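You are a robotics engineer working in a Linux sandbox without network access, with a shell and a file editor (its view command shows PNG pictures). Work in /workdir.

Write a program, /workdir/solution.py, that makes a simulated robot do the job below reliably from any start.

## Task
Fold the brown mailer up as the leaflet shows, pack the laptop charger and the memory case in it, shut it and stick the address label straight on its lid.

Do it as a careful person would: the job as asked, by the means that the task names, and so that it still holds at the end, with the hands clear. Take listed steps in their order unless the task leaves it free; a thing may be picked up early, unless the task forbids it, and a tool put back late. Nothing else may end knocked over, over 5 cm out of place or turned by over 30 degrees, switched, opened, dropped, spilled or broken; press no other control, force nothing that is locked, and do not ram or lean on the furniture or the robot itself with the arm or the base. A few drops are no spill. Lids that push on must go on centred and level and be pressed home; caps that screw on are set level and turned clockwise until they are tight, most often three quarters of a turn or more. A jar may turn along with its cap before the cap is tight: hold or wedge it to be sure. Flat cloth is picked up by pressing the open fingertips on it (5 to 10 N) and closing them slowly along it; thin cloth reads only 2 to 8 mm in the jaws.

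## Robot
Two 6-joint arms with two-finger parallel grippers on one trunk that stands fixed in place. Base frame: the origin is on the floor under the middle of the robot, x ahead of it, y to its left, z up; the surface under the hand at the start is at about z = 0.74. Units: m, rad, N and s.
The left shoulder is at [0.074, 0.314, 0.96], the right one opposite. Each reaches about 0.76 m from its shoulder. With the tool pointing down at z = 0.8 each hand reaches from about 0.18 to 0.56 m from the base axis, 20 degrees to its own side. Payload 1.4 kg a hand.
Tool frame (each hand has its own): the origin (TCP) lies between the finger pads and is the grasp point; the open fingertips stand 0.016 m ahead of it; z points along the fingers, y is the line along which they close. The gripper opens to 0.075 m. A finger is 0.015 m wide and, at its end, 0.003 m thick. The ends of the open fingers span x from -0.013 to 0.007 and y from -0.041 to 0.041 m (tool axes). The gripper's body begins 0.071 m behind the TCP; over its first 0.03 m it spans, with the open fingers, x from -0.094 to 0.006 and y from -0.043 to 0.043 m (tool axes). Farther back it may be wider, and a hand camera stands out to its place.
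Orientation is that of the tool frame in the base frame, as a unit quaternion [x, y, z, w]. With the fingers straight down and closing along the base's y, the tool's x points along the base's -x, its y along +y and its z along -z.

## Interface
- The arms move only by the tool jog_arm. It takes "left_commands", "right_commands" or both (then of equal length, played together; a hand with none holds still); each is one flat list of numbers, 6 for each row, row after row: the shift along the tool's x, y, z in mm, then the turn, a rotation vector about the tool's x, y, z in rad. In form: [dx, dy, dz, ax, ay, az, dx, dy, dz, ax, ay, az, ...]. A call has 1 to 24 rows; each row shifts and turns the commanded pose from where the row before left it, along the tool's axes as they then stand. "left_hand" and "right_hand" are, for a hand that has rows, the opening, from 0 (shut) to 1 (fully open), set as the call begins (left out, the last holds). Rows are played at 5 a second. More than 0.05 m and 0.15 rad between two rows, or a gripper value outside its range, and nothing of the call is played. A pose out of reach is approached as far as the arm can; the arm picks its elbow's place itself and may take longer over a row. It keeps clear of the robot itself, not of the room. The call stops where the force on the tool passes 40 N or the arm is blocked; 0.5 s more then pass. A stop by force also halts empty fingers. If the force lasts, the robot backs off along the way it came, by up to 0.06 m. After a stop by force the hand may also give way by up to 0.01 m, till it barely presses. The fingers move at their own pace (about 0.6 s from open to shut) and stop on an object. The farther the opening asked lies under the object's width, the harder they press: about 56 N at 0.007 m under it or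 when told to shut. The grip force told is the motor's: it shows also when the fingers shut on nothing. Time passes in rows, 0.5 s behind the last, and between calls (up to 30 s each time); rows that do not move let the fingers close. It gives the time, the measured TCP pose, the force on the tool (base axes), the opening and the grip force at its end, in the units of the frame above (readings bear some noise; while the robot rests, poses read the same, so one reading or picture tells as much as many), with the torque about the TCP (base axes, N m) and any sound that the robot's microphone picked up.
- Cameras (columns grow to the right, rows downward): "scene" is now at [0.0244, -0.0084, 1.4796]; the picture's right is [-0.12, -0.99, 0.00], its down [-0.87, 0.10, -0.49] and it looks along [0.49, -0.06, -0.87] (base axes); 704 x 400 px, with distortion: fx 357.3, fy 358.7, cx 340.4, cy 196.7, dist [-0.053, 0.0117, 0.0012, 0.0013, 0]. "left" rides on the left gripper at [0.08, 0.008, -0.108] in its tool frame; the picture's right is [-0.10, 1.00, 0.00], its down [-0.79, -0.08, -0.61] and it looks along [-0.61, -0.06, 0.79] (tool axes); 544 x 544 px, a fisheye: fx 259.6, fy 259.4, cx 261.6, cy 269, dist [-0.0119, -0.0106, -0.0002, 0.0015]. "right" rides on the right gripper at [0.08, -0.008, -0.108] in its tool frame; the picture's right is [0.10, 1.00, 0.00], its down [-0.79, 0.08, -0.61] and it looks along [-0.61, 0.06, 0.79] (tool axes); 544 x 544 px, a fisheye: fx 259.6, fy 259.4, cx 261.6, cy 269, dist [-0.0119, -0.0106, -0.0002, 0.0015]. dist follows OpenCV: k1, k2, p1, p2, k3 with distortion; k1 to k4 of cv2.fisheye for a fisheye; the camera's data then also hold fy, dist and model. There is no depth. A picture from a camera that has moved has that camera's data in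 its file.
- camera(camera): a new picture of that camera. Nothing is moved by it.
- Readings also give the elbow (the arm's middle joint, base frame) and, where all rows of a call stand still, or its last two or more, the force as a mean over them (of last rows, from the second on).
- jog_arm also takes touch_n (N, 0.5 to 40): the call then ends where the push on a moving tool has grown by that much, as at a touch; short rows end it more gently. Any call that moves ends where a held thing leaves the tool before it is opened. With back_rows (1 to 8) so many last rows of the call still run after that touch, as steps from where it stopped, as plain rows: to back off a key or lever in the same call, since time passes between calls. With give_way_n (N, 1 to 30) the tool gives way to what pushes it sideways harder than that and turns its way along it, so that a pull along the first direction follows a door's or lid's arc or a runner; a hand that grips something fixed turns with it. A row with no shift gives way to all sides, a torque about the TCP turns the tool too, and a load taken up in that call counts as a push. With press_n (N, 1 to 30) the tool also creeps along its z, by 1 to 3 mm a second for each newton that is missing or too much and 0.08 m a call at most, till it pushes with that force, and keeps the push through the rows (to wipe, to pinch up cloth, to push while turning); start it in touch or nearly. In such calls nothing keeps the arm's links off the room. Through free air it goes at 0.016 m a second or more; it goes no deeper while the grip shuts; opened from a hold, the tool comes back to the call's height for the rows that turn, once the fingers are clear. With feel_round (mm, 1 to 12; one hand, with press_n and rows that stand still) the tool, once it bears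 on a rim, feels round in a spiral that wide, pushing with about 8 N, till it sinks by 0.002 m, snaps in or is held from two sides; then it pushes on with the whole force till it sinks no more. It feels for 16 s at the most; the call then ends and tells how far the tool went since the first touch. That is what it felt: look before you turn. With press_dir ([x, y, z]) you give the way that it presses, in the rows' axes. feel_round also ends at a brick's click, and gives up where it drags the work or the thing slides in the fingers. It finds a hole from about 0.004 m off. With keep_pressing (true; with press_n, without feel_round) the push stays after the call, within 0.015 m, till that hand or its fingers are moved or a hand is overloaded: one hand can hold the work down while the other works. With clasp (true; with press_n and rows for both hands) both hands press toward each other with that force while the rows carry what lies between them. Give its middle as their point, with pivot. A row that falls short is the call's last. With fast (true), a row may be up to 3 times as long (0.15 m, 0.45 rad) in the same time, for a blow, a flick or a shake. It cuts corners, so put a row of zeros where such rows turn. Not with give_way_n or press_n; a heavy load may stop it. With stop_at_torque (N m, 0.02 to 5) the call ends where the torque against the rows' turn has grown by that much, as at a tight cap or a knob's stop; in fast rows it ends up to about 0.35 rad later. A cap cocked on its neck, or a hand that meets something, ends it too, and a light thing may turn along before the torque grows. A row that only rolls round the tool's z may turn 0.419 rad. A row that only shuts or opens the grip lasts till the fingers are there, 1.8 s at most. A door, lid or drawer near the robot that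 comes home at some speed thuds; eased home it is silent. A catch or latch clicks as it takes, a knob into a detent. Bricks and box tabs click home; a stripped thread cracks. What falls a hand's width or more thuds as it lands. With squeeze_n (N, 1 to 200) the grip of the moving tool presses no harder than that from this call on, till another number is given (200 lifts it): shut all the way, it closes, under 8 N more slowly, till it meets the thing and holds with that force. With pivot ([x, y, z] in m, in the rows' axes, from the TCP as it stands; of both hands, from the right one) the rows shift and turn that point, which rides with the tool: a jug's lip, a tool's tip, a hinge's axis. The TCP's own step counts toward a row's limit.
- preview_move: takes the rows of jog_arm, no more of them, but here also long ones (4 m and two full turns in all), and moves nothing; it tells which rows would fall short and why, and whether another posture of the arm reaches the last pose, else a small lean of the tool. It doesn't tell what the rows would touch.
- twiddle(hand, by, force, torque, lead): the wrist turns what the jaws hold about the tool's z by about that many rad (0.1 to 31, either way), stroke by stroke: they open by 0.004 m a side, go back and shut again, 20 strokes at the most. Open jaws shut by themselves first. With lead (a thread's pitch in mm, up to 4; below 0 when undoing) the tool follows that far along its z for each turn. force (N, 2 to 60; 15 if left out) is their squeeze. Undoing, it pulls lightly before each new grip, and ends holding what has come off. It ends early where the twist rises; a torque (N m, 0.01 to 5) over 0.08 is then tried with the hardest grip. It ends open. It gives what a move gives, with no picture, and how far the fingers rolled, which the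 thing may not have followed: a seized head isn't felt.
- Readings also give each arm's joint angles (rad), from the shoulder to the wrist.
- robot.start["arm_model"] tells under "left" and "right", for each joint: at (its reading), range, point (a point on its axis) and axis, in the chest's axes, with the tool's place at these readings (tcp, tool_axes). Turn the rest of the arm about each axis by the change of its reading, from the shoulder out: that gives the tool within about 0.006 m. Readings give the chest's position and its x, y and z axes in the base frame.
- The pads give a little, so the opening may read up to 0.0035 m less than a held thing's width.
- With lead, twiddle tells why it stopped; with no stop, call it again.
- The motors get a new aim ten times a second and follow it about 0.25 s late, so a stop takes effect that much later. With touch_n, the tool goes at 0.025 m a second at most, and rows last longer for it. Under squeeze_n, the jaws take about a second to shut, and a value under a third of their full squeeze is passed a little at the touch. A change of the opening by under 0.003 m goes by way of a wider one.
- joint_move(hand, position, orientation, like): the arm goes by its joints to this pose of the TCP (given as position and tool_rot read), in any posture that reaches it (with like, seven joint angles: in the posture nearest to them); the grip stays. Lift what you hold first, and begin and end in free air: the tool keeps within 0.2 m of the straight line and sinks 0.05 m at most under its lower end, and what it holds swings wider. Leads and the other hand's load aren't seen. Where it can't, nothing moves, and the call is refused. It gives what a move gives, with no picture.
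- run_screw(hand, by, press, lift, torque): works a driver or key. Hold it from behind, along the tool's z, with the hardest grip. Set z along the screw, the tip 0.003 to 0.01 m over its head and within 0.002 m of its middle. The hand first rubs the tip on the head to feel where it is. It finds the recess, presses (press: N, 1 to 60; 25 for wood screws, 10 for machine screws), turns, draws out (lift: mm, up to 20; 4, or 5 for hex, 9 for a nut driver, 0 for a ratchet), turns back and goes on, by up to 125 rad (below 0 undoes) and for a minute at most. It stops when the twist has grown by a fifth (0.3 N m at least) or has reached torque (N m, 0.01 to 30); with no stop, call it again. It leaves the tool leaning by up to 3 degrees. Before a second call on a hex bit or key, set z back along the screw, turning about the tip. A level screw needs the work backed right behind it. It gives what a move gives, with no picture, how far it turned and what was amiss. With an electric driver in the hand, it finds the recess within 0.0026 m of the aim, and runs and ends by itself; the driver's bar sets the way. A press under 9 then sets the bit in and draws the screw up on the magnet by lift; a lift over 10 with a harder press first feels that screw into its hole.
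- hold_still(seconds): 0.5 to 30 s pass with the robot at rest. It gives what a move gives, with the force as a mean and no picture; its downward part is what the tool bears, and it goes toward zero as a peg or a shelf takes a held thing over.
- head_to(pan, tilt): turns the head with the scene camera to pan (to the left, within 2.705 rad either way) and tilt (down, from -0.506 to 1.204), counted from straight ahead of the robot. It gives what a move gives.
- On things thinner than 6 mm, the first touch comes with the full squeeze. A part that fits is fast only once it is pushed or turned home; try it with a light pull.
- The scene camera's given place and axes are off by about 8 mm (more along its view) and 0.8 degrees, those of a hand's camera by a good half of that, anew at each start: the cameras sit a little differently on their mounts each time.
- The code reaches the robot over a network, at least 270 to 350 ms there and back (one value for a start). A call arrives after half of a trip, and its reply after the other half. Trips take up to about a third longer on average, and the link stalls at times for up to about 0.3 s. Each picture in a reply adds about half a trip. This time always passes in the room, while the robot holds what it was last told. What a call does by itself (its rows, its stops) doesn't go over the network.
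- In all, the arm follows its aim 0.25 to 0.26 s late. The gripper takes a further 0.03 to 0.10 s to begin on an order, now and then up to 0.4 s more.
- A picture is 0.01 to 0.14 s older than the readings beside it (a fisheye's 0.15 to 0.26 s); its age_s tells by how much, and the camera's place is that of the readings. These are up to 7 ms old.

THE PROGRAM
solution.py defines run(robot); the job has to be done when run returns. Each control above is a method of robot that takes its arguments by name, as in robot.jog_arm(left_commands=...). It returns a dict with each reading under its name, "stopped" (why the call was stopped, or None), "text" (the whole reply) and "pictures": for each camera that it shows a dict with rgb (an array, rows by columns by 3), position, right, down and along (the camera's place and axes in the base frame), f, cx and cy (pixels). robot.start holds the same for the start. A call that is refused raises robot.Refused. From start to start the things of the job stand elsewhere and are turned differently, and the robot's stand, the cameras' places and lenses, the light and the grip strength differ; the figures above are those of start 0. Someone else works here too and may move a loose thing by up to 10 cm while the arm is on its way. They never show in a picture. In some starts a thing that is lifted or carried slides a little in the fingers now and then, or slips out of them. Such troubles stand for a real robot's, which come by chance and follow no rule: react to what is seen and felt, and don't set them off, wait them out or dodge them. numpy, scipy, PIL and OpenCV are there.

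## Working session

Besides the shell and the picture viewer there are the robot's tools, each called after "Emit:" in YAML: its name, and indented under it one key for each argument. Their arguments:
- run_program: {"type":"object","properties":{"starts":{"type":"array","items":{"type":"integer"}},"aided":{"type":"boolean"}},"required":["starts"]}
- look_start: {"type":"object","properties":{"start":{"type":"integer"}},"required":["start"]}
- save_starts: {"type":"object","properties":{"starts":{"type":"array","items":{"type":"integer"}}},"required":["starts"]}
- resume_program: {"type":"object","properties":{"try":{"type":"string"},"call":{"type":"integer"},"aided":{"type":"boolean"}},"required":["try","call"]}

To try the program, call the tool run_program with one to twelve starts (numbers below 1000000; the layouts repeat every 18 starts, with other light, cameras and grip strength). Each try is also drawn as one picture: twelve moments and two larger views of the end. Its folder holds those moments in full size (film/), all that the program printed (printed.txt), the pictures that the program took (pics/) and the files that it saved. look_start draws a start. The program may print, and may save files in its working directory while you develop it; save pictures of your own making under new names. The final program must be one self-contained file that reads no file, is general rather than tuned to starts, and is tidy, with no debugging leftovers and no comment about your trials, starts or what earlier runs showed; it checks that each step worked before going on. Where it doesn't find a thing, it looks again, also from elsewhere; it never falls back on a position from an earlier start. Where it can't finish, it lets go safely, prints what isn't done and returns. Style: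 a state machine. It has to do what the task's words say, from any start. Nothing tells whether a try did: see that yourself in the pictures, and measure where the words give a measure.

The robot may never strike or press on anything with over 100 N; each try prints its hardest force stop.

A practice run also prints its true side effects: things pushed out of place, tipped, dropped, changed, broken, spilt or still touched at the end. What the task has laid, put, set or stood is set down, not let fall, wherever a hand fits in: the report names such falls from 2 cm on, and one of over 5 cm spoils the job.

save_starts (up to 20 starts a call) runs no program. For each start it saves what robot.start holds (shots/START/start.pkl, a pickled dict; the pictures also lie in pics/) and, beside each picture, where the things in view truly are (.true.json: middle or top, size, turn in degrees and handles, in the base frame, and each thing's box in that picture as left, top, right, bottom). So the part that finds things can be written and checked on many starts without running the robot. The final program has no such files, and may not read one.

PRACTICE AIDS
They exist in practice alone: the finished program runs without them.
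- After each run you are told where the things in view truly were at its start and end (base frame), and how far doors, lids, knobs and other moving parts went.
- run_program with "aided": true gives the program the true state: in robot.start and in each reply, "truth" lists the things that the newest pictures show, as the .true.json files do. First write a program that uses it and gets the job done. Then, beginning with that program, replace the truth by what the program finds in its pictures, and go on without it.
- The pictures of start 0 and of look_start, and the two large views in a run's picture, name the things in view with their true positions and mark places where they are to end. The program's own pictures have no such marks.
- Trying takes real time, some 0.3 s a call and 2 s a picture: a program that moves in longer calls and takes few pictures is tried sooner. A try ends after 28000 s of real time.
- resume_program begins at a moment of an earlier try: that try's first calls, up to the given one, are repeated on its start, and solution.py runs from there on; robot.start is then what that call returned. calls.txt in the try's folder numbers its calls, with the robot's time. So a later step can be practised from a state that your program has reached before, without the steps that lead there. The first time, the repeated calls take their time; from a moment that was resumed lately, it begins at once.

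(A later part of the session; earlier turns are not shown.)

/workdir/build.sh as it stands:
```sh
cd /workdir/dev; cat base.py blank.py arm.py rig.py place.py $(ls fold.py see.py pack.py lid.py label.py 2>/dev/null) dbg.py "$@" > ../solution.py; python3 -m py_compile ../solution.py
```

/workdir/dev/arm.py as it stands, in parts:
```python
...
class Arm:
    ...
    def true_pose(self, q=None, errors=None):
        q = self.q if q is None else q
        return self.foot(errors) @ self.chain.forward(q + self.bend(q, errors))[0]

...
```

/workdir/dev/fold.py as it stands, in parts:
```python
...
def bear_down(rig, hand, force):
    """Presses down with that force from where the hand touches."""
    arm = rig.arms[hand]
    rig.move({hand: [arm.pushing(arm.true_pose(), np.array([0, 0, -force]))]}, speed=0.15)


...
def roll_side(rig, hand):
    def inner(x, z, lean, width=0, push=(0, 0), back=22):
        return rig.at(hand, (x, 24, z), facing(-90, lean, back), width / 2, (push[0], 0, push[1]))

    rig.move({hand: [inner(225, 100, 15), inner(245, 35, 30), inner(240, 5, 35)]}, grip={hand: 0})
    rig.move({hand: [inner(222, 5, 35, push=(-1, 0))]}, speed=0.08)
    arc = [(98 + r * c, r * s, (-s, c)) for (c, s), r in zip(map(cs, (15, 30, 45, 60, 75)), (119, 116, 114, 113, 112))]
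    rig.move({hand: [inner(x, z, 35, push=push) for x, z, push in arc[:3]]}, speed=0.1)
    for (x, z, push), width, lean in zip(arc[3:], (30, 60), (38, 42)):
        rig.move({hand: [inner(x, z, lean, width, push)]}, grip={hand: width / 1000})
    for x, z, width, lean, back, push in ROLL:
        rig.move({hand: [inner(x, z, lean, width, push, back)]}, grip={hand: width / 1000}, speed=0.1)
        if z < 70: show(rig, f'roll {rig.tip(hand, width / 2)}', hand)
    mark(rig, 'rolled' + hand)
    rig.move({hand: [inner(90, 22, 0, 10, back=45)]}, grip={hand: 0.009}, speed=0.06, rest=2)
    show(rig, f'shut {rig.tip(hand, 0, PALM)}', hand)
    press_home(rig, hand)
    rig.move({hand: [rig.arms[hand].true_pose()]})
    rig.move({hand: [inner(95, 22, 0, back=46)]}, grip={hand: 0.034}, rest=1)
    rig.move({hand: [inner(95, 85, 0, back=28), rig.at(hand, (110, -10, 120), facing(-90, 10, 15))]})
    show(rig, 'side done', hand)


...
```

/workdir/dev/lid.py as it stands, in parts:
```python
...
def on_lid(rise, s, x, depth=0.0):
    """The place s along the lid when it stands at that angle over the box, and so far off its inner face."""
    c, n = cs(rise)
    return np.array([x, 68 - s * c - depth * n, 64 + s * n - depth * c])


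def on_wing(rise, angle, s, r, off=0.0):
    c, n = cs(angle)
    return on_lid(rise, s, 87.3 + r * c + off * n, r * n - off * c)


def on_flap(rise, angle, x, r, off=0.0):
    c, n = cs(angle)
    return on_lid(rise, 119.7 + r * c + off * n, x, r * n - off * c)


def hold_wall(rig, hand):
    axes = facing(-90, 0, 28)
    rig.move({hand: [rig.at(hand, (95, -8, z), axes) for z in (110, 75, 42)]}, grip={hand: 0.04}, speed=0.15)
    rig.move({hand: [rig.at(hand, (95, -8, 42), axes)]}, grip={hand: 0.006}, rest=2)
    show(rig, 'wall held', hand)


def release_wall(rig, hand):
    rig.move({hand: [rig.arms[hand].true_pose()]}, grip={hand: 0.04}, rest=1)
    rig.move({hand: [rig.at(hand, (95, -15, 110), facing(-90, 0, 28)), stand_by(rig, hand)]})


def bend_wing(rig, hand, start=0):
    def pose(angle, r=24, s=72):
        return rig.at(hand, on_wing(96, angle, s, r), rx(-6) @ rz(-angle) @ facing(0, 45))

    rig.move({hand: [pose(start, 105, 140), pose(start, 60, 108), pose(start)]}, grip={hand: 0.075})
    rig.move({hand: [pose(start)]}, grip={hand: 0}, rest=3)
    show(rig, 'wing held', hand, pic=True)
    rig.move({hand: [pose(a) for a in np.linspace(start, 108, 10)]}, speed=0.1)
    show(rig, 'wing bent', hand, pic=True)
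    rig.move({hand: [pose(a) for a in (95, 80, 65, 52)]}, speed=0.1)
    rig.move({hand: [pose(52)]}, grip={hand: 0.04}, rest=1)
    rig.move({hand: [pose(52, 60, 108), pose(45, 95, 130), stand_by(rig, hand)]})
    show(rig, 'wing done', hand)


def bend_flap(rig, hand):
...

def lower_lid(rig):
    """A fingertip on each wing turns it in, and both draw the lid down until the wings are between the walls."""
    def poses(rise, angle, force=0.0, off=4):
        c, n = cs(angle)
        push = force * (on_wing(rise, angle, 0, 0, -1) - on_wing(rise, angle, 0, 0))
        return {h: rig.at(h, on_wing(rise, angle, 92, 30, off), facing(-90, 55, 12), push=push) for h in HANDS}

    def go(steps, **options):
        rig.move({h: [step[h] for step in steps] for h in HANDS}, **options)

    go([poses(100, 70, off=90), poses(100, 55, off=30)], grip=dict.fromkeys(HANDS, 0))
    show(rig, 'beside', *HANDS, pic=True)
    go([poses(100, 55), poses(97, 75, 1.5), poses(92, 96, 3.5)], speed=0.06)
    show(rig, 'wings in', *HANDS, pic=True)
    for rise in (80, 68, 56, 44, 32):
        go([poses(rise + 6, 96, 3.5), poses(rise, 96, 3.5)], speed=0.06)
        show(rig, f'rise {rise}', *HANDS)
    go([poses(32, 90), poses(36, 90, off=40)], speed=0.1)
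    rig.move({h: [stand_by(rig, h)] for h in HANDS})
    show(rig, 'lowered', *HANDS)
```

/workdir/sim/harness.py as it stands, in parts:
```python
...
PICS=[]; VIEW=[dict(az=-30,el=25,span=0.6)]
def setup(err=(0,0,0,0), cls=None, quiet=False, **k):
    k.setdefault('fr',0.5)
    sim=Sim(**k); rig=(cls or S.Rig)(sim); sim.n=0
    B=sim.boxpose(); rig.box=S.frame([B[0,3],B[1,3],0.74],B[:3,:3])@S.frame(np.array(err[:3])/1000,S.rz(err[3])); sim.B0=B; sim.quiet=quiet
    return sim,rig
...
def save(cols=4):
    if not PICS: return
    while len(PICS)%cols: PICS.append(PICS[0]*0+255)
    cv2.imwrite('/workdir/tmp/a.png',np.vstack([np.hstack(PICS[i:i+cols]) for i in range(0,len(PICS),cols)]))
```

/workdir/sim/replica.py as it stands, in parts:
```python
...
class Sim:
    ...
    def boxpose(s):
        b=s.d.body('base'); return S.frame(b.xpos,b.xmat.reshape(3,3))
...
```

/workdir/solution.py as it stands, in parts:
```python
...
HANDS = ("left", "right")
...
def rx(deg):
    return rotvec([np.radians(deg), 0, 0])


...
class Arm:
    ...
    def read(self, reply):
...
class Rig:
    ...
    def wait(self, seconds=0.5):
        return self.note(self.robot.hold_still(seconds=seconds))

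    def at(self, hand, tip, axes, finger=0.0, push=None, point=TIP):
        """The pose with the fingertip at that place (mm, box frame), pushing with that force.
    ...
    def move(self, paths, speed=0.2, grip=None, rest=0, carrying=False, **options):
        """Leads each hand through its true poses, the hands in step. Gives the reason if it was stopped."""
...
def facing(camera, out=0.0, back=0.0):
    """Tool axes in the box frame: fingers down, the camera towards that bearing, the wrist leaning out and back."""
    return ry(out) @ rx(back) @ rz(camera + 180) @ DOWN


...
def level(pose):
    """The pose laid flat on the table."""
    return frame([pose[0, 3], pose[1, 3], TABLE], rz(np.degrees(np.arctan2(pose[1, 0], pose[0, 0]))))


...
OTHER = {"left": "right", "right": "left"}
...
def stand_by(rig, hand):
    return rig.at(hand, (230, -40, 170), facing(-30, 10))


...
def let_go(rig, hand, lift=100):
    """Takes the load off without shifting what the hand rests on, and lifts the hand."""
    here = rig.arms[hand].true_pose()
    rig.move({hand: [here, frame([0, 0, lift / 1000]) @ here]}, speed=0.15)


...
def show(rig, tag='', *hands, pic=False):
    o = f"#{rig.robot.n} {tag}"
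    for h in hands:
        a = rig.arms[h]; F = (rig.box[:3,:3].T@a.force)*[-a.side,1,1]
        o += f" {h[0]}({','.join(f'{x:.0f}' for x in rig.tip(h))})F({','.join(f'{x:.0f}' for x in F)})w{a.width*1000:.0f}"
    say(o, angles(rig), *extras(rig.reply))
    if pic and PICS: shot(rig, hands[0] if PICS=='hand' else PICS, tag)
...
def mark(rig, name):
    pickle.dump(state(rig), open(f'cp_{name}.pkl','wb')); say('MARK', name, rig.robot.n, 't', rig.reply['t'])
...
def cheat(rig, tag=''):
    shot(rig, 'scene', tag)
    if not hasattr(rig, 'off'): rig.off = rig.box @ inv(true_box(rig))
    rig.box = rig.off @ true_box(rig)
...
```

View /workdir/start0/pics/000_scene.png

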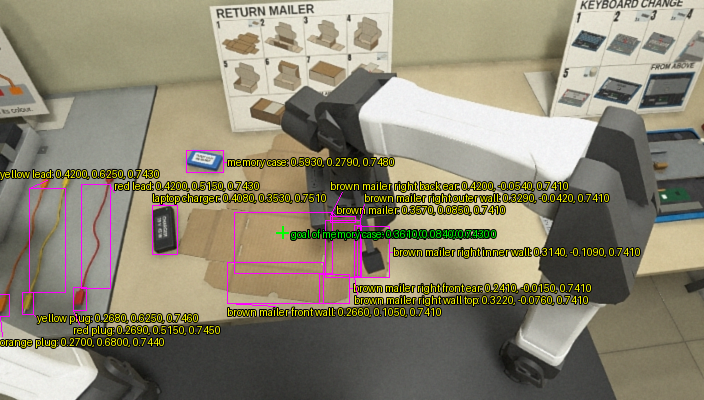

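```bash
cd /workdir; cat sim/harness.py; python - <<'E'
import re
s=open('dev/lid.py').read()
s=s[:s.index('def lower_lid')]
s+='''def flatten_wing(rig, hand):
    """With one finger behind the lid, the other sweeps the wing in; pinched flat, it springs back to stand square."""
    def pose(tip, width):
        return rig.at(hand, tip, rx(-6) @ facing(0, 65), -width / 2)

    def step(angle, width, off=3, **options):
        rig.move({hand: [pose(on_wing(96, angle, 72, 36, off), width)]}, grip={hand: width / 1000}, speed=0.08, **options)

    rig.move({hand: [pose(on_lid(96, 100, 190, 36), 56), pose(on_lid(96, 72, 145, 34), 56)]}, grip={hand: 0.056})
    show(rig, 'beside', hand, pic=True)
    for angle, width in ((75, 56), (105, 54), (125, 42), (145, 28), (160, 16)):
        step(angle, width)
        show(rig, f'{angle}', hand)
    rig.move({hand: [pose(on_lid(96, 72, 52, 0), 0)]}, grip={hand: 0}, rest=4)
    show(rig, 'flat', hand, pic=True)
    for angle, width in ((150, 28), (120, 48)):
        step(angle, width)
    rig.move({hand: [pose(on_lid(96, 72, 110, 36), 56), pose(on_lid(96, 100, 190, 36), 56), stand_by(rig, hand)]}, grip={hand: 0.056}, speed=0.15)
    show(rig, 'flattened', hand, pic=True)


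def shut_lid(rig, hand):
    """One fingertip on the flap draws the lid down and tucks the flap in while the other hand backs the box."""
    backer = OTHER[hand]

    def pose(rise, angle, back, force=0.0, off=4.5, r=38):
        push = force * (on_flap(rise, angle, 0, 0, -1) - on_flap(rise, angle, 0, 0))
        return rig.at(hand, on_flap(rise, angle, 5, r, off), facing(-60, 30, back), push=push)

    def behind(y, z):
        return rig.at(backer, (0, y, z), facing(0, 25, 0))

    rig.move({hand: [rig.at(hand, (120, -10, 270), facing(-60, 30, 5)), pose(96, 52, 5, off=35)]}, grip={hand: 0})
    show(rig, 'above', hand, pic=True)
    for rise, angle, back, force in ((96, 52, 5, 0), (80, 54, 5, 0.3), (65, 58, 8, 0.6), (52, 64, 10, 1)):
        rig.move({hand: [pose(rise, angle, back, force)]}, speed=0.08)
        show(rig, f'{rise} {angle}', hand)
    rig.move({backer: [rig.at(backer, (150, 90, 130), facing(0, 25, 0)), behind(95, 110), behind(90, 45)]}, grip={backer: 0})
    rig.move({backer: [behind(70, 45)]}, speed=0.05)
    show(rig, 'backed', backer, pic=True)
    for rise, angle, back, force in ((42, 75, 14, 2), (37, 88, 18, 3.5), (34, 100, 22, 4.5), (27, 100, 22, 4.5), (20, 98, 22, 4.5)):
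        rig.move({hand: [pose(rise, angle, back, force)]}, speed=0.06)
        show(rig, f'{rise} {angle}', hand, backer)
    show(rig, 'tucked', hand, pic=True)
    mark(rig, 'tucked')
    top = facing(0, 35, 0)
    rig.move({backer: [behind(85, 50), behind(85, 110), rig.at(backer, on_lid(20, 80, 30, -30), top)]}, speed=0.1)
    rig.move({backer: [rig.at(backer, on_lid(a, 80, 30, -3), top, push=(0, 0, -3)) for a in (20, 14)]}, speed=0.06)
    show(rig, 'pressing', backer, hand, pic=True)
    rig.move({hand: [rig.at(hand, (15, -85, 90), facing(-60, 30, 22)), stand_by(rig, hand)]}, speed=0.12)
    rig.move({backer: [rig.at(backer, on_lid(a, 80, 30, -3), top, push=(0, 0, -f)) for a, f in ((7, 5), (0, 8))]}, speed=0.06, rest=3)
    show(rig, 'shut', backer, pic=True)
    let_go(rig, backer, 60)
    rig.move({backer: [stand_by(rig, backer)]})
    show(rig, 'off', backer, pic=True)
'''
open('dev/lid.py','w').write(s)
E
cat > dev/exp8.py <<'E'
RESUME = '/workdir/runs/045_start16/cp_bent.pkl'; PICS=None
def go(rig):
    L, R = HANDS
    hold_wall(rig,R); flatten_wing(rig,L); release_wall(rig,R); cheat(rig, 'lw'); show(rig)
    hold_wall(rig,L); flatten_wing(rig,R); release_wall(rig,L); cheat(rig, 'flat'); show(rig); mark(rig, 'flat')
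    shut_lid(rig,R); cheat(rig, 'shut'); show(rig); mark(rig, 'shut')
    rig.wait(20); cheat(rig, 'later'); show(rig)
HIDE = [a+b for a in 'lr' for b in ('fe','be','o','t','i')]
E
cat > sim/t7.py <<'E'
from harness import *
from solution import *
VIEW[:]=[dict(az=-40,el=25,span=0.6,at=(0,0,130),size=(360,300))]
A=dict(B=84,F=84,L=-10,lw=52,rw=52,T=52,lfe=90,lbe=90,rfe=90,rbe=90,**{a+b:90 for a in 'lr' for b in 'oti'})
sim,rig=setup(box=(0.36,float(sys.argv[1]),-90),angles=A,items=[(-20,20,0),(30,-26,0)])
L,R=HANDS
try:
    rig.move({h:[stand_by(rig,h)] for h in HANDS})
    hold_wall(rig,R); flatten_wing(rig,L); release_wall(rig,R)
    hold_wall(rig,L); flatten_wing(rig,R); release_wall(rig,L)
    shut_lid(rig,R)
finally: save(4)
E
./build.sh exp8.py; cd sim; time python t7.py 0.0 | cut -c1-260
```

```text
import sys, os, time, numpy as np, cv2
sys.path[:0]=['/workdir','/workdir/sim']
os.makedirs('/tmp/dry',exist_ok=True); os.chdir('/tmp/dry')
import solution as S
from replica import Sim
np.set_printoptions(precision=1,suppress=True,linewidth=200)
PICS=[]; VIEW=[dict(az=-30,el=25,span=0.6)]
def setup(err=(0,0,0,0), cls=None, quiet=False, **k):
    k.setdefault('fr',0.5)
    sim=Sim(**k); rig=(cls or S.Rig)(sim); sim.n=0
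    B=sim.boxpose(); rig.box=S.frame([B[0,3],B[1,3],0.74],B[:3,:3])@S.frame(np.array(err[:3])/1000,S.rz(err[3])); sim.B0=B; sim.quiet=quiet
    return sim,rig
def status(rig,tag='',*hands,pic=False):
    sim=rig.robot
    if sim.quiet: return
    B=S.inv(rig.box); o=f'{sim.d.time:3.0f} {tag}'
    for h in hands:
        a=rig.arms[h]; F=(B[:3,:3]@a.force)*[-a.side,1,1]
        o+=f" {h[0]}({','.join(f'{x:.0f}' for x in rig.tip(h))})F({','.join(f'{x:.0f}' for x in F)})w{a.width*1000:.0f}"
    D=S.inv(sim.B0)@sim.boxpose(); r=np.degrees(S.logrot(D[:3,:3])); A=sim.angles(); old=getattr(sim,'shown',{})
    ch={n:a for n,a in A.items() if abs(a-old.get(n,0))>2}; old.update(ch); sim.shown=old
    o+=' '+' '.join(f'{n}={a:.0f}' for n,a in ch.items())
    x=np.r_[D[:3,3]*1000,r]
    if np.abs(x-getattr(sim,'boxshown',0)).max()>1: o+=f" BOX({','.join(f'{v:.0f}' for v in x)})"; sim.boxshown=x
    g=sim.gap()
    if 0<abs(g[0]) and g[0]<0.015: o+=f' GAP {g[0]*1000:.0f} {g[1]}'
    T={}
    for k,f in sim.touch.items():
        a,b=k.split('~'); a,b=(a,b) if ':' in a else (b,a); a=a[:2]+('f'+a[4] if a[2:4] in('f+','f-') and a[4]!='0' else 'f' if a[2:4] in ('f+','f-') else a[2:5]); T[a+'~'+b]=max(T.get(a+'~'+b,0),f)
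    print(o,' '.join(f'{k}:{f:.0f}' for k,f in T.items() if f>0.3), rig.reply['text']); sim.touch={}
    if pic:
        for v in VIEW:
            im=sim.draw(B=sim.B0,**v); cv2.putText(im,tag,(4,16),0,0.5,(0,0,200),1); PICS.append(im)
S.show=status; S.say=print; S.shot=lambda *a:None; S.mark=lambda *a:None
def save(cols=4):
    if not PICS: return
    while len(PICS)%cols: PICS.append(PICS[0]*0+255)
    cv2.imwrite('/workdir/tmp/a.png',np.vstack([np.hstack(PICS[i:i+cols]) for i in range(0,len(PICS),cols)]))
  8 wall held r(93,-8,43)F(-0,-0,2)w9 F=86 B=86 L=-10 T=52 lfe=90 lbe=90 lo=90 lt=90 li=90 lw=52 rfe=90 rbe=90 ro=90 rt=90 ri=90 rw=52 BOX(-2,12,0,-0,-0,0) R:f~ri:3 R:pad~ri:27 R:pad~ro:27 R:f1~ri:5 
 11 beside l(146,14,143)F(3,3,0)w56  R:f~ri:3 R:f1~ri:4 R:pad~ri:26 R:pad~ro:28 
 13 75 l(100,14,142)F(2,3,0)w56  R:pad~ri:25 R:pad~ro:30 R:f1~ri:5 
 14 105 l(81,14,142)F(2,3,0)w54  R:pad~ri:22 R:pad~ro:30 R:f1~ri:5 
 15 125 l(70,22,141)F(1,-3,1)w42 L=-14 R:f~ri:2 R:f1~ri:3 R:pad~ri:24 R:pad~ro:28 L:f2~lw:2 
 16 145 l(60,37,140)F(2,-3,1)w28 L=-20 BOX(-0,14,0,0,-0,-0) R:pad~ri:25 R:pad~ro:27 R:f~ri:1 L:f2~lw:2 R:f2~ri:2 
 17 160 l(55,52,140)F(1,-4,1)w16 L=-25 R:f~ri:1 R:f1~ri:2 R:f2~ri:3 R:pad~ri:24 R:pad~ro:30 L:f2~lw:2 L:bod~lw:2 
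 19 flat l(53,77,140)F(0,-3,1)w-0 L=-31 lw=49 BOX(2,16,0,-0,-0,-1) L:f2~lw:4 R:pad~ri:26 R:pad~ro:27 R:f1~ri:7 R:f2~ri:2 L:bod~lw:3 
 26 flattened l(230,-40,170)F(1,-3,-1)w56 L=-14 lw=52 BOX(-1,12,0,-0,-0,0) L:f2~lw:2 R:pad~ri:24 R:pad~ro:30 L:bod~lw:3 R:f~ri:2 R:f1~ri:3 
 35 wall held l(95,-8,42)F(0,-0,1)w9  BOX(0,13,0,0,-0,0) R:pad~ri:15 R:pad~ro:25 L:pad~lo:30 L:pad~li:24 L:f~li:4 L:f1~li:1 
 39 beside r(146,14,143)F(3,3,0)w56  BOX(1,12,0,0,-0,-0) L:pad~lo:32 L:f~li:3 L:f1~li:5 L:pad~li:25 L:f2~li:3 
 40 75 r(100,14,142)F(2,3,0)w56  L:pad~lo:29 L:pad~li:27 L:f~li:2 L:f1~li:5 L:f2~li:3 
 41 105 r(81,14,142)F(2,3,0)w54  L:pad~lo:30 L:f~li:3 L:f1~li:8 L:f2~li:4 L:pad~li:24 
 42 125 r(70,23,141)F(1,-2,1)w42  L:pad~lo:27 L:pad~li:26 L:f~li:1 L:f1~li:1 L:f2~li:5 R:f2~rw:1 
 43 145 r(60,37,139)F(1,-3,1)w28 L=-21 BOX(1,13,0,0,0,0) L:pad~lo:28 L:pad~li:23 R:f2~rw:1 L:f1~li:3 L:f2~li:2 
 44 160 r(55,53,140)F(1,-4,1)w16 L=-26 BOX(-0,14,0,-0,-0,1) L:pad~lo:28 L:f~li:3 L:f1~li:7 L:f2~li:2 L:pad~li:24 R:f2~rw:2 R:bod~rw:1 
 46 flat r(53,77,140)F(0,-3,1)w-0 L=-32 rw=49 BOX(-2,14,0,-0,-0,1) L:pad~lo:29 L:pad~li:24 R:f2~rw:6 R:bod~rw:5 L:f~li:2 L:f1~li:2 L:f2~li:1 
 52 flattened r(230,-40,170)F(1,-3,-1)w56 L=-14 rw=52 BOX(1,11,0,0,-0,-0) L:pad~lo:30 L:pad~li:25 R:f2~rw:3 L:f~li:4 L:f1~li:3 L:f2~li:2 R:bod~rw:2 
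 60 above r(6,77,234)F(3,-5,-3)w0  BOX(-2,16,0,0,-0,3) L:pad~lo:30 L:pad~li:22 
 61 96 52 r(5,57,213)F(-1,4,2)w0   
 63 80 54 r(5,15,202)F(-1,4,1)w-0  BOX(-3,18,0,0,-0,4)  
 64 65 58 r(6,-20,180)F(-1,3,1)w-0   
 65 52 64 r(7,-43,152)F(-1,3,1)w0  BOX(-5,20,0,0,-0,5)  
 70 backed l(0,76,53)F(0,4,2)w-0 L=13 lw=69 BOX(145,27,0,0,0,-17) L:f2~lw:6 L:f2~T:4 L:bod~T:6 L:bod~lw:11 
 71 42 75 r(9,-52,124)F(-1,3,1)w0 l(0,75,52)F(0,3,2)w-0 B=89 BOX(146,27,0,0,-0,-17) L:bod~lw:3 L:f2~lw:0 
 73 37 88 r(11,-46,107)F(0,1,2)w0 l(0,75,52)F(0,3,2)w0  L:bod~lw:3 
 74 34 100 r(12,-35,100)F(0,1,2)w-0 l(0,75,52)F(0,3,2)w-0  L:bod~lw:3 
 75 27 100 r(10,-36,88)F(0,1,2)w-0 l(-0,75,52)F(1,2,2)w0  GAP 12 L:bodyR:body L:bod~lw:3 
 76 20 98 r(9,-37,75)F(0,1,2)w-0 l(-0,75,52)F(1,2,2)w0  GAP 8 L:bodyR:body L:bod~lw:3 L:f2~lw:0 
 76 tucked r(9,-37,75)F(0,1,2)w-0  GAP 8 L:bodyR:body  
 81 pressing l(27,2,97)F(1,3,8)w-0 r(19,-43,62)F(0,2,-3)w0 B=86 L=0 lw=52 BOX(146,30,0,0,0,-16) GAP -0 L:bodyR:body L:bod~lw:3 L:f2~lw:1 L:f2~R:body:5 L:bod~R:body:11 R:cam~platform:15 
 86 shut l(47,-25,44)F(0,1,2)w0  BOX(145,33,0,0,-0,-14) R:cam~platform:67 L:bod~R:body:16 L:f2~R:body:17 
 90 off l(228,-40,169)F(-1,-0,-2)w0  BOX(144,36,0,0,0,-13)  
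real	1m4.973s
user	1m3.564s
sys	0m0.227s
```

```bash
cd /workdir; sed -i 's/facing(0, 65), -width \/ 2)/facing(0, 65), width \/ 2)/' dev/lid.py
cat > sim/t7.py <<'E'
from harness import *
from solution import *
VIEW[:]=[dict(az=-40,el=25,span=0.6,at=(0,0,130),size=(360,300))]
w=52 if sys.argv[2]=='w' else 93
A=dict(B=84,F=84,L=-10,lw=w,rw=w,T=52,lfe=90,lbe=90,rfe=90,rbe=90,**{a+b:90 for a in 'lr' for b in 'oti'})
sim,rig=setup(box=(0.36,float(sys.argv[1]),-90),angles=A,items=[(-20,20,0),(30,-26,0)])
L,R=HANDS
def fix(): rig.box=level(sim.boxpose())
try:
    rig.move({h:[stand_by(rig,h)] for h in HANDS}); fix()
    if sys.argv[2]=='w': hold_wall(rig,L); fix(); flatten_wing(rig,R); release_wall(rig,L)
    else: shut_lid(rig,R)
finally: save(4)
E
./build.sh exp8.py; cd sim; (python t7.py 0.0 w | cut -c1-220 | sed -E 's/ L:[a-z0-9]+~l[oi]:[0-9]+//g' > /tmp/w.txt &  sleep 5; python t7.py 0.0 s | cut -c1-220; wait; cat /tmp/w.txt)
```

```text
  6 above r(6,77,234)F(3,-5,-3)w-0 F=86 B=86 L=-10 T=52 lfe=90 lbe=90 lo=90 lt=90 li=90 lw=93 rfe=90 rbe=90 ro=90 rt=90 ri=90 rw=93 BOX(-4,6,-0,0,0,3)  
  7 96 52 r(5,57,214)F(-1,5,2)w0 B=89 L=-6 R:f~T:0 
  9 80 54 r(4,16,204)F(-1,4,2)w-0 B=91 L=7 T=57 BOX(-5,7,0,0,0,4) R:f~T:0 
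 10 65 58 r(3,-20,183)F(-1,3,2)w-0 L=22 T=61 R:f~T:1 
 11 52 64 r(3,-45,156)F(-1,2,2)w-0 L=35 T=66 R:f~T:2 
 16 backed l(0,73,47)F(-2,4,0)w-0 T=64 BOX(-8,8,0,0,0,4) R:f~T:2 L:bod~L:1 
 17 42 75 r(3,-57,128)F(-2,1,2)w-0 l(1,74,47)F(-1,3,0)w-0 L=47 T=70 BOX(-10,9,-0,0,0,4) L:bod~L:1 R:f~T:2 L:f1~B:2 
 19 37 88 r(3,-56,111)F(-0,-2,4)w-0 l(2,77,48)F(-0,2,0)w-0 L=54 T=80 BOX(-13,12,0,0,-0,4) L:f1~B:2 R:f~T:4 
 20 34 100 r(2,-49,101)F(-0,-3,4)w-0 l(4,82,50)F(1,2,0)w-0 L=57 T=88 BOX(-15,18,0,-0,-0,5) L:f1~B:4 R:f~T:5 
 21 27 100 r(2,-50,88)F(-0,-3,4)w-0 l(5,85,51)F(1,2,0)w-0 L=64 T=86 BOX(-16,21,0,0,0,5) L:f1~B:5 R:f~T:5 L:f~B:3 
 22 20 98 r(1,-52,74)F(-1,-3,3)w-0 l(6,86,51)F(1,2,0)w-0 L=70 L:f~B:3 R:f~T:4 L:f1~B:2 
 22 tucked r(1,-52,74)F(-1,-3,3)w-0   
 27 pressing l(27,-3,95)F(1,2,7)w-0 r(17,-52,59)F(-0,-1,-3)w-0 L=75 T=62 BOX(-19,40,0,0,-0,8) GAP -0 L:bodyR:body L:f~B:3 R:f~T:4 L:bod~R:body:6 L:f~L:2 
 32 shut l(32,-8,81)F(7,-3,21)w0 L=84 T=52 BOX(-20,41,0,0,-0,8) L:bod~R:body:33 L:f~L:25 R:f~T:2 R:cam~platform:48 
 36 off l(228,-40,169)F(-1,-0,-2)w0 B=87 L=44 L:f~L:23 L:f~T:2 
  8 wall held l(94,-8,42)F(-0,-0,2)w9 F=86 B=86 L=-10 T=52 lfe=90 lbe=90 lo=90 lt=90 li=90 lw=52 rfe=90 rbe=90 ro=90 rt=90 ri=90 rw=52 BOX(-1,3,0,0,-0,2) L:bod~lw:0 
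 11 beside r(146,70,137)F(3,4,0)w56  BOX(-0,2,0,-0,-0,1) 
 13 75 r(104,71,135)F(3,4,0)w56 rw=73 BOX(-2,2,0,0,-0,2) R:f~rw:2 
 14 105 r(87,70,134)F(4,4,0)w54 rw=91 BOX(-4,3,0,-0,-0,2) R:f~rw:2 L:bod~lw:1 
 15 125 r(80,72,135)F(6,4,1)w42 rw=95 BOX(-8,6,0,0,-0,3) R:f~rw:3 L:bod~lw:1 R:f~L:3 
 16 145 r(76,77,134)F(7,1,3)w28 rw=98 BOX(-11,8,0,0,-0,4) R:f~rw:5 R:f~L:2 R:pad~rw:3 L:bod~lw:2 
 17 160 r(74,82,134)F(8,-2,2)w16 L=-8 lw=46 rw=101 BOX(-12,9,0,0,-0,4) R:f~rw:9 R:f~L:3 R:pad~rw:6 L:bod~lw:2 
 19 flat r(74,93,133)F(7,-1,2)w-0 rw=70 BOX(-15,11,0,0,-0,5) L:bod~lw:3 R:f~rw:32 R:pad~rw:19 
 25 flattened r(229,-39,170)F(0,3,0)w56 lw=42 rw=57 BOX(-1,1,0,-0,-0,1) L:bod~lw:3 R:f~rw:9 
```

```bash
cd /workdir; python - <<'E'
s=open('dev/lid.py').read()
s=s.replace('''    def pose(tip, width):
        return rig.at(hand, tip, rx(-6) @ facing(0, 65), width / 2)

    def step(angle, width, off=3, **options):
        rig.move({hand: [pose(on_wing(96, angle, 72, 36, off), width)]}, grip={hand: width / 1000}, speed=0.08, **options)
''','''    def pose(tip, width, force=0.0):
        return rig.at(hand, tip, rx(-6) @ facing(0, 65), width / 2, (-force, 0, 0))

    def step(angle, width, force=0.0):
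        rig.move({hand: [pose(on_wing(96, angle, 72, 38, 3), width, force)]}, grip={hand: width / 1000}, speed=0.08)
''')
s=s.replace('''    for angle, width in ((75, 56), (105, 54), (125, 42), (145, 28), (160, 16)):
        step(angle, width)''','''    for angle, width, force in ((75, 56, 2), (110, 56, 4.5), (128, 46, 4.5), (145, 30, 3.5), (160, 17, 2)):
        step(angle, width, force)''')
s=s.replace('''grip={hand: 0.006}, rest=2)
''','''grip={hand: 0.006}, rest=2)
    bear_down(rig, hand, 12)
''')
s=s.replace('''    rig.move({hand: [rig.arms[hand].true_pose()]}, grip={hand: 0.04}, rest=1)
''','''    rig.move({hand: [rig.arms[hand].true_pose()]})
    rig.move({hand: [rig.arms[hand].true_pose()]}, grip={hand: 0.04}, rest=1)
''')
s=s[:s.index('def shut_lid')]+'''def shut_lid(rig, hand):
    """One fingertip on the flap draws the lid down and tucks the flap in while the other hand backs the box."""
    backer = OTHER[hand]

    def pose(rise, angle, back, force=0.0, off=4.5, r=40):
        push = force * (on_flap(rise, angle, 0, 0, -1) - on_flap(rise, angle, 0, 0))
        return rig.at(hand, on_flap(rise, angle, 15, r, off), facing(0, 38, back), push=push)

    def behind(y, z, force=0.0):
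        return rig.at(backer, (-15, y, z), facing(0, 30, -6), push=(0, -force, 0))

    rig.move({hand: [rig.at(hand, (120, -10, 270), facing(0, 38, 5)), pose(96, 52, 5, off=35)]}, grip={hand: 0})
    show(rig, 'above', hand, pic=True)
    rig.move({hand: [pose(*step) for step in ((96, 52, 5, 0), (80, 54, 5, 0.3), (62, 59, 8, 0.7), (46, 66, 12, 1.2))]}, speed=0.08)
    show(rig, 'lowered', hand)
    rig.move({backer: [rig.at(backer, (170, 100, 130), facing(0, 30, -6)), behind(100, 110), behind(92, 50)]}, grip={backer: 0})
    rig.move({backer: [behind(72, 50)]}, speed=0.05)
    show(rig, 'backed', backer, pic=True)
    for rise, angle, back, force in ((41, 76, 16, 2.2), (37, 88, 20, 3.5), (34, 100, 25, 4.8), (27, 100, 25, 4.8), (20, 98, 25, 4.8)):
        rig.move({hand: [pose(rise, angle, back, force)], backer: [behind(72, 50, 0.8 * force - 1)]}, speed=0.06)
        show(rig, f'{rise} {angle}', hand, backer)
    show(rig, 'tucked', hand, pic=True)
    rig.move({hand: [pose(18, 92, 25, 1.5)], backer: [behind(72, 50)]}, speed=0.06)
    show(rig, 'eased', hand, backer)
    mark(rig, 'tucked')
    top = facing(0, 42, 0)
    rig.move({backer: [behind(85, 55), behind(85, 115), rig.at(backer, on_lid(20, 80, 40, -30), top)]}, speed=0.1)
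    rig.move({backer: [rig.at(backer, on_lid(a, 80, 40, -3), top, push=(0, 0, -2)) for a in (20, 15)]}, speed=0.06)
    show(rig, 'pressing', backer, hand, pic=True)
    rig.move({hand: [rig.at(hand, (25, -80, 95), facing(0, 38, 20)), stand_by(rig, hand)]}, speed=0.12)
    rig.move({backer: [rig.at(backer, on_lid(a, 80, 40, -3), top, push=(0, 0, -f)) for a, f in ((7, 5), (0, 8))]}, speed=0.06, rest=3)
    show(rig, 'shut', backer, pic=True)
    let_go(rig, backer, 60)
    rig.move({backer: [stand_by(rig, backer)]})
    show(rig, 'off', backer, pic=True)
'''
open('dev/lid.py','w').write(s)
E
./build.sh exp8.py; cd sim; (python t7.py 0.0 w | cut -c1-220 | sed -E 's/ L:[a-z0-9]+~l[oi]:[0-9]+//g' > /tmp/w.txt &  sleep 15; python t7.py 0.0 s | cut -c1-220; wait; cat /tmp/w.txt)
```

```text
  6 above r(17,75,236)F(2,-3,-1)w-0 F=86 B=86 L=-10 T=52 lfe=90 lbe=90 lo=90 lt=90 li=90 lw=93 rfe=90 rbe=90 ro=90 rt=90 ri=90 rw=93 BOX(-4,6,-0,0,0,3)  
  9 lowered r(12,-56,143)F(-2,2,2)w-0 B=91 L=43 T=66 BOX(-5,7,0,0,0,4) R:f~T:2 
 14 backed l(-15,72,50)F(-2,4,0)w-0  BOX(-7,7,0,0,0,4) R:f~T:2 
 15 41 76 r(13,-60,124)F(0,-1,4)w-0 l(-15,71,50)F(-0,1,1)w-0 L=49 T=74 BOX(-8,8,0,0,0,3) R:f~T:3 L:f~B:2 
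 16 37 88 r(12,-58,109)F(-0,-2,4)w-0 l(-15,71,50)F(0,2,1)w-0 L=54 T=85 BOX(-10,9,0,0,-0,3) L:f~B:3 R:f~T:4 
 18 34 100 r(11,-51,100)F(-0,-3,4)w-0 l(-14,73,49)F(0,3,1)w-0 T=98 BOX(-11,10,0,0,-0,3) L:f~B:5 R:f~T:5 
 19 27 100 r(10,-52,88)F(0,-4,5)w-0 l(-12,74,49)F(1,4,0)w-0 L=62 BOX(-12,11,0,0,-0,4) L:f~B:5 R:f~T:7 
 20 20 98 r(10,-52,74)F(-1,-3,4)w-0 l(-11,75,49)F(1,4,0)w-0 L=68 T=100 L:f~B:5 R:f~T:7 
 20 tucked r(10,-52,74)F(-1,-3,4)w-0   
 21 eased r(15,-54,68)F(0,1,3)w-0 l(-12,76,50)F(1,0,-1)w-0 B=88 L=72 T=97 L:f~B:4 R:f~T:4 R:f~F:2 
 26 pressing l(41,-5,90)F(2,1,5)w-0 r(13,-56,68)F(-0,0,2)w-0 L=79 T=94 BOX(-14,10,0,0,0,3) GAP 15 L:bodyR:body L:f~B:1 R:f~F:3 L:f~L:4 
 31 shut l(48,-8,66)F(4,0,13)w-0 L=96 T=83 BOX(-19,9,-0,0,-0,3) L:f~L:15 R:f~F:2 
 35 off l(229,-40,169)F(-1,-0,-2)w0 B=90 L=91 T=88 BOX(-22,11,0,0,-0,3) L:f~L:15 
 10 wall held l(94,-11,42)F(-0,-1,14)w9 F=86 B=86 L=-11 T=52 lfe=90 lbe=90 lo=90 lt=90 li=90 lw=52 rfe=90 rbe=90 ro=90 rt=90 ri=90 rw=52 BOX(-0,-0,-0,-0,-0,1) L:bod~lw:0 
 13 beside r(146,70,137)F(3,3,0)w56  BOX(1,-4,0,0,-0,1) L:bod~lw:0 
 14 75 r(98,67,139)F(4,4,0)w56 rw=82 L:bod~lw:1 R:f~rw:2 
 15 110 r(73,67,141)F(5,4,0)w56 lw=49 rw=110 BOX(-0,-4,1,0,-1,1) R:f~rw:3 L:bod~lw:1 
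 16 128 r(63,67,141)F(6,4,1)w46 rw=122 L:bod~lw:7 R:f~rw:3 R:f1~L:6 R:f2~L:1 
 17 145 r(59,68,143)F(7,4,2)w30 L=-7 lw=40 rw=138 BOX(-2,-3,2,0,-1,2) L:bod~lw:2 R:f~rw:5 R:f2~L:5 R:pad~rw:6 
 18 160 r(55,69,144)F(7,-3,3)w18 L=-4 T=41 lw=34 rw=153 R:f~rw:4 R:f2~L:9 L:bod~lw:3 R:pad~rw:6 R:pad~L:6 R:f2~T:6 
 20 flat r(55,74,143)F(4,-4,3)w3 T=2 rw=180 L:bod~lw:2 R:f2~T:13 R:f~rw:2 R:pad~rw:11 R:f2~L:13 R:pad~L:16 
 26 flattened r(229,-39,170)F(0,3,0)w56 L=-15 T=36 lw=49 rw=98 BOX(1,-14,-0,-0,-0,0) L:bod~lw:4 R:pad~L:15 R:f2~T:7 R:pad~rw:10 R:f~rw:4 R:f2~L:5 R:f1~L:1 
```

```bash
cd /workdir; sed -i 's/pose(52, 60, 108), pose(45, 95, 130), stand_by(rig, hand)\]/pose(52, 60, 108), pose(45, 95, 130)]/' dev/lid.py
cat > dev/exp8.py <<'E'
RESUME = '/workdir/runs/045_start16/cp_packed.pkl'; PICS=None
def go(rig):
    L, R = HANDS
    hold_wall(rig,R); bend_wing(rig,L,20); flatten_wing(rig,L); release_wall(rig,R); cheat(rig, 'lw'); show(rig)
    hold_wall(rig,L); bend_wing(rig,R); flatten_wing(rig,R); bend_flap(rig,R); release_wall(rig,L); cheat(rig, 'flat'); show(rig); mark(rig, 'flat')
    shut_lid(rig,R); cheat(rig, 'shut'); show(rig); mark(rig, 'shut')
    rig.wait(20); cheat(rig, 'later'); show(rig)
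HIDE = [a+b for a in 'lr' for b in ('fe','be','o','t','i')]
E
./build.sh exp8.py; ls runs | tail -2
```

```text
044_start16
045_start16
```

Emit:
resume_program:
  try: "045_start16"
  call: 257
  aided: true

```text
start 16: the program ran to its end; ended at 664 s after 57 calls; force stops 0; side effects: none; picture: runs/046_start16/film.png
truly, at the start (base frame, m): brown mailer middle [0.334, -0.023, 0.741], turned -93.0 degrees; laptop charger middle [0.292, 0.352, 0.751], turned -82.0 degrees; brown mailer inside top [0.338, -0.023, 0.743], turned -93.0 degrees; memory case middle [0.493, 0.331, 0.748], turned -21.0 degrees; address label middle [0.476, -0.287, 0.815], turned -76.0 degrees; new keyboard middle [0.41, -0.565, 0.751], turned 0.0 degrees; retaining cap middle [0.431, -0.696, 0.767], turned -90.0 degrees; brown mailer left inner wall middle [0.345, 0.176, 0.741], turned to 0.0 degrees (shut 90.0, open 0.0); brown mailer left front ear middle [0.249, 0.104, 0.741], turned to -0.0 degrees (shut 90.0, open 0.0); brown mailer left wall top middle [0.343, 0.142, 0.741], turned to 0.0 degrees (shut 90.0, open 0.0); brown mailer left outer wall middle [0.341, 0.107, 0.741], turned to 0.0 degrees (shut 90.0, open 0.0); label feeder middle [0.501, -0.281, 0.777], turned -76.0 degrees; steel bracket middle [0.475, -0.707, 0.765], turned -90.0 degrees; retaining cap middle [0.519, -0.696, 0.767], turned -90.0 degrees; brown mailer right inner wall middle [0.323, -0.222, 0.741], turned to 0.0 degrees (shut 90.0, open 0.0); brown mailer left back ear middle [0.432, 0.094, 0.741], turned to 0.0 degrees (shut 90.0, open 0.0)
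truly, at the end (base frame, m): brown mailer middle [0.377, -0.019, 0.741], turned -107.0 degrees; laptop charger middle [0.395, -0.002, 0.754], turned 74.0 degrees; brown mailer inside top [0.381, -0.02, 0.743], turned -107.0 degrees; memory case middle [0.342, -0.021, 0.751], turned 74.0 degrees; address label middle [0.476, -0.287, 0.815], turned -76.0 degrees; brown mailer tuck flap middle [0.405, -0.027, 0.94], turned to 49.2 degrees (shut 90.0, open 0.0); brown mailer right lid wing middle [0.384, -0.109, 0.864], turned to 94.9 degrees (shut 90.0, open 0.0); brown mailer lid middle [0.431, -0.035, 0.864], turned to 3.0 degrees (shut 90.0, open 0.0); brown mailer front wall middle [0.315, 0.0, 0.773], turned to 84.1 degrees (shut 90.0, open 0.0); brown mailer right wall top middle [0.35, -0.11, 0.805], turned to 79.9 degrees (shut 90.0, open 0.0); brown mailer right front ear middle [0.314, -0.099, 0.774], turned to 89.5 degrees (shut 90.0, open 0.0); brown mailer right inner wall middle [0.351, -0.106, 0.775], turned to 99.4 degrees (shut 90.0, open 0.0); brown mailer left lid wing middle [0.434, 0.059, 0.864], turned to 80.1 degrees (shut 90.0, open 0.0); brown mailer right outer wall middle [0.349, -0.113, 0.773], turned to 89.6 degrees (shut 90.0, open 0.0); brown mailer left wall top middle [0.404, 0.073, 0.805], turned to 77.4 degrees (shut 90.0, open 0.0); brown mailer back wall middle [0.436, -0.036, 0.773], turned to 91.2 degrees (shut 90.0, open 0.0)
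truly, parts that move: brown mailer left inner wall turns from 90 (shut) to 0 (open) degrees: 0 at the start, 0 to 101.1 on the way, 101.1 at the end; brown mailer left front ear turns from 90 (shut) to 0 (open) degrees: -0 at the start, -0 to 90 on the way, 89.5 at the end; brown mailer left wall top turns from 90 (shut) to 0 (open) degrees: 0 at the start, 0 to 83.4 on the way, 77.4 at the end; brown mailer left outer wall turns from 90 (shut) to 0 (open) degrees: 0 at the start, 0 to 90.4 on the way, 89.6 at the end; brown mailer right inner wall turns from 90 (shut) to 0 (open) degrees: 0 at the start, 0 to 99.8 on the way, 99.4 at the end; brown mailer left back ear turns from 90 (shut) to 0 (open) degrees: 0 at the start, 0 to 90.1 on the way, 89.5 at the end; brown mailer left lid wing turns from 90 (shut) to 0 (open) degrees: 19.7 at the start, 14.6 to 172 on the way, 80.1 at the end; brown mailer right wall top turns from 90 (shut) to 0 (open) degrees: 80.5 at the start, 79.9 to 80.6 on the way, 79.9 at the end
```

```bash
cd /workdir; cat $(ls -d runs/* | tail -1)/out.txt
```

```text
#260 wall held r(95,-7,39)F(-1,-2,14)w9 B=84 F=84 L=-10 lw=20 |370,-8,-107
#262 wing held l(113,65,132)F(1,-1,-0)w2 B=85 F=84 L=-2 lw=20 |369,-8,-107
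#263 wing bent l(81,47,134)F(4,-7,1)w2 F=84 T=-2 lw=108 |370,-8,-107
#266 wing done l(153,14,199)F(-0,1,-1)w40 B=86 F=84 L=-7 lw=52 |370,-8,-107
#267 beside l(141,69,132)F(-3,-9,1)w56 B=86 F=84 lw=52 |370,-8,-107
#268 75 l(94,65,134)F(-0,-4,-0)w56 B=86 F=84 L=-8 lw=90 |370,-8,-107
#269 110 l(63,64,133)F(4,8,-1)w56 F=84 L=-7 lw=123 |370,-8,-107
#270 128 l(56,63,134)F(3,-6,1)w46 F=84 L=-8 lw=130 |370,-8,-107
#271 145 l(50,64,133)F(2,-1,1)w30 F=84 L=-4 lw=147 |370,-8,-107
#272 160 l(50,68,133)F(2,-2,-1)w17 F=84 L=-3 lw=162 |370,-8,-107
#273 flat l(52,74,132)F(0,-1,0)w8 F=84 L=-3 lw=172 |370,-8,-107
#276 flattened l(229,-41,170)F(-0,5,1)w56 B=86 F=84 L=-8 lw=94 |370,-8,-107
#280  lw=94 |370,-9,-106
#283 wall held l(93,5,52)F(0,-3,14)w9 B=85 F=84 L=-9 lw=78 |372,-14,-106
#285 wing held r(113,75,132)F(-0,3,1)w2 B=84 F=84 L=-2 lw=76 |372,-12,-109
#287 wing bent r(87,57,136)F(5,1,-1)w2 F=84 lw=77 rw=105 |372,-14,-109
#290 wing done r(154,16,200)F(-3,1,0)w40 B=84 F=84 lw=76 rw=51 |374,-15,-108
#291 beside r(143,69,135)F(1,0,1)w56 B=84 F=84 lw=77 rw=51 |374,-15,-108
#292 75 r(96,63,137)F(2,3,-1)w56 B=84 F=84 lw=77 rw=90 |374,-16,-108
#293 110 r(72,62,139)F(2,-1,1)w56 F=84 lw=77 rw=117 |375,-16,-108
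#294 128 r(60,61,139)F(3,-1,1)w46 F=84 lw=77 rw=126 |375,-16,-107
#295 145 r(55,69,138)F(2,-1,0)w30 F=84 lw=77 rw=148 |375,-16,-108
#296 160 r(52,74,137)F(2,3,-1)w17 F=84 lw=77 rw=164 |374,-16,-108
#297 flat r(53,76,136)F(1,-1,1)w8 F=84 lw=77 rw=172 |373,-15,-109
#300 flattened r(231,-40,170)F(1,0,-2)w56 B=84 F=84 lw=77 rw=95 |374,-16,-108
#302 flap held r(50,87,206)F(-2,2,0)w2 B=84 F=84 T=2 lw=77 rw=95 |374,-16,-108
MISS right 9 7 [ 39.   28.2 155.6 -85.7  97.7 -84.9]
#304 flap bent r(45,79,181)F(2,-2,3)w2 B=84 F=84 L=-5 T=97 lw=78 rw=95 |377,-18,-106
#307 flap done r(230,-39,169)F(1,-1,1)w40 B=84 F=84 L=-6 lw=78 rw=95 |377,-18,-106
#311  lw=78 rw=95 |377,-19,-107
MARK flat 311 t 656.2
#312 above r(12,71,234)F(4,-5,-3)w0 B=84 L=-6 T=49 lw=78 rw=95 |377,-19,-107
#313 lowered r(16,-52,140)F(-0,0,1)w0 B=91 F=84 L=3 T=49 lw=80 rw=95 |377,-19,-107
MISS left 0 8 [ 16.4  61.3  34.4  85.4  61.2 -93.5]
 (170, 100, 130), facing(0, 30, -6)), behind(100, 110), behind(92, 50)]}, grip={backer: 0})
    ~~~~~~~~^^^^^^^^^^^^^^^^^^^^^^^^^^^^^^^^^^^^^^^^^^^^^^^^^^^^^^^^^^^^^^^^^^^^^^^^^^^^^^^^^^^^^^^^^^^^^^^^^^^^^^^^^^^^^^^^^^^^
  File "solution.py", line 493, in move
    stopped = self.play({h: q[first + 1:first + size + 1] for h, q in angles.items()}, grip or {}, options)
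  File "solution.py", line 1046, in _logged
    r = _play(self, angles, grip, options)
  File "solution.py", line 514, in play
    reply = self.note(self.robot.jog_arm(**call))
                      ~~~~~~~~~~~~~~~~~~^^^^^^^^
  File "solution.py", line 1018, in g
    r = f(**a)
           ~~~~~~~~~~~~^^
Refused: row 7 steps farther than a row can; nothing moved
```

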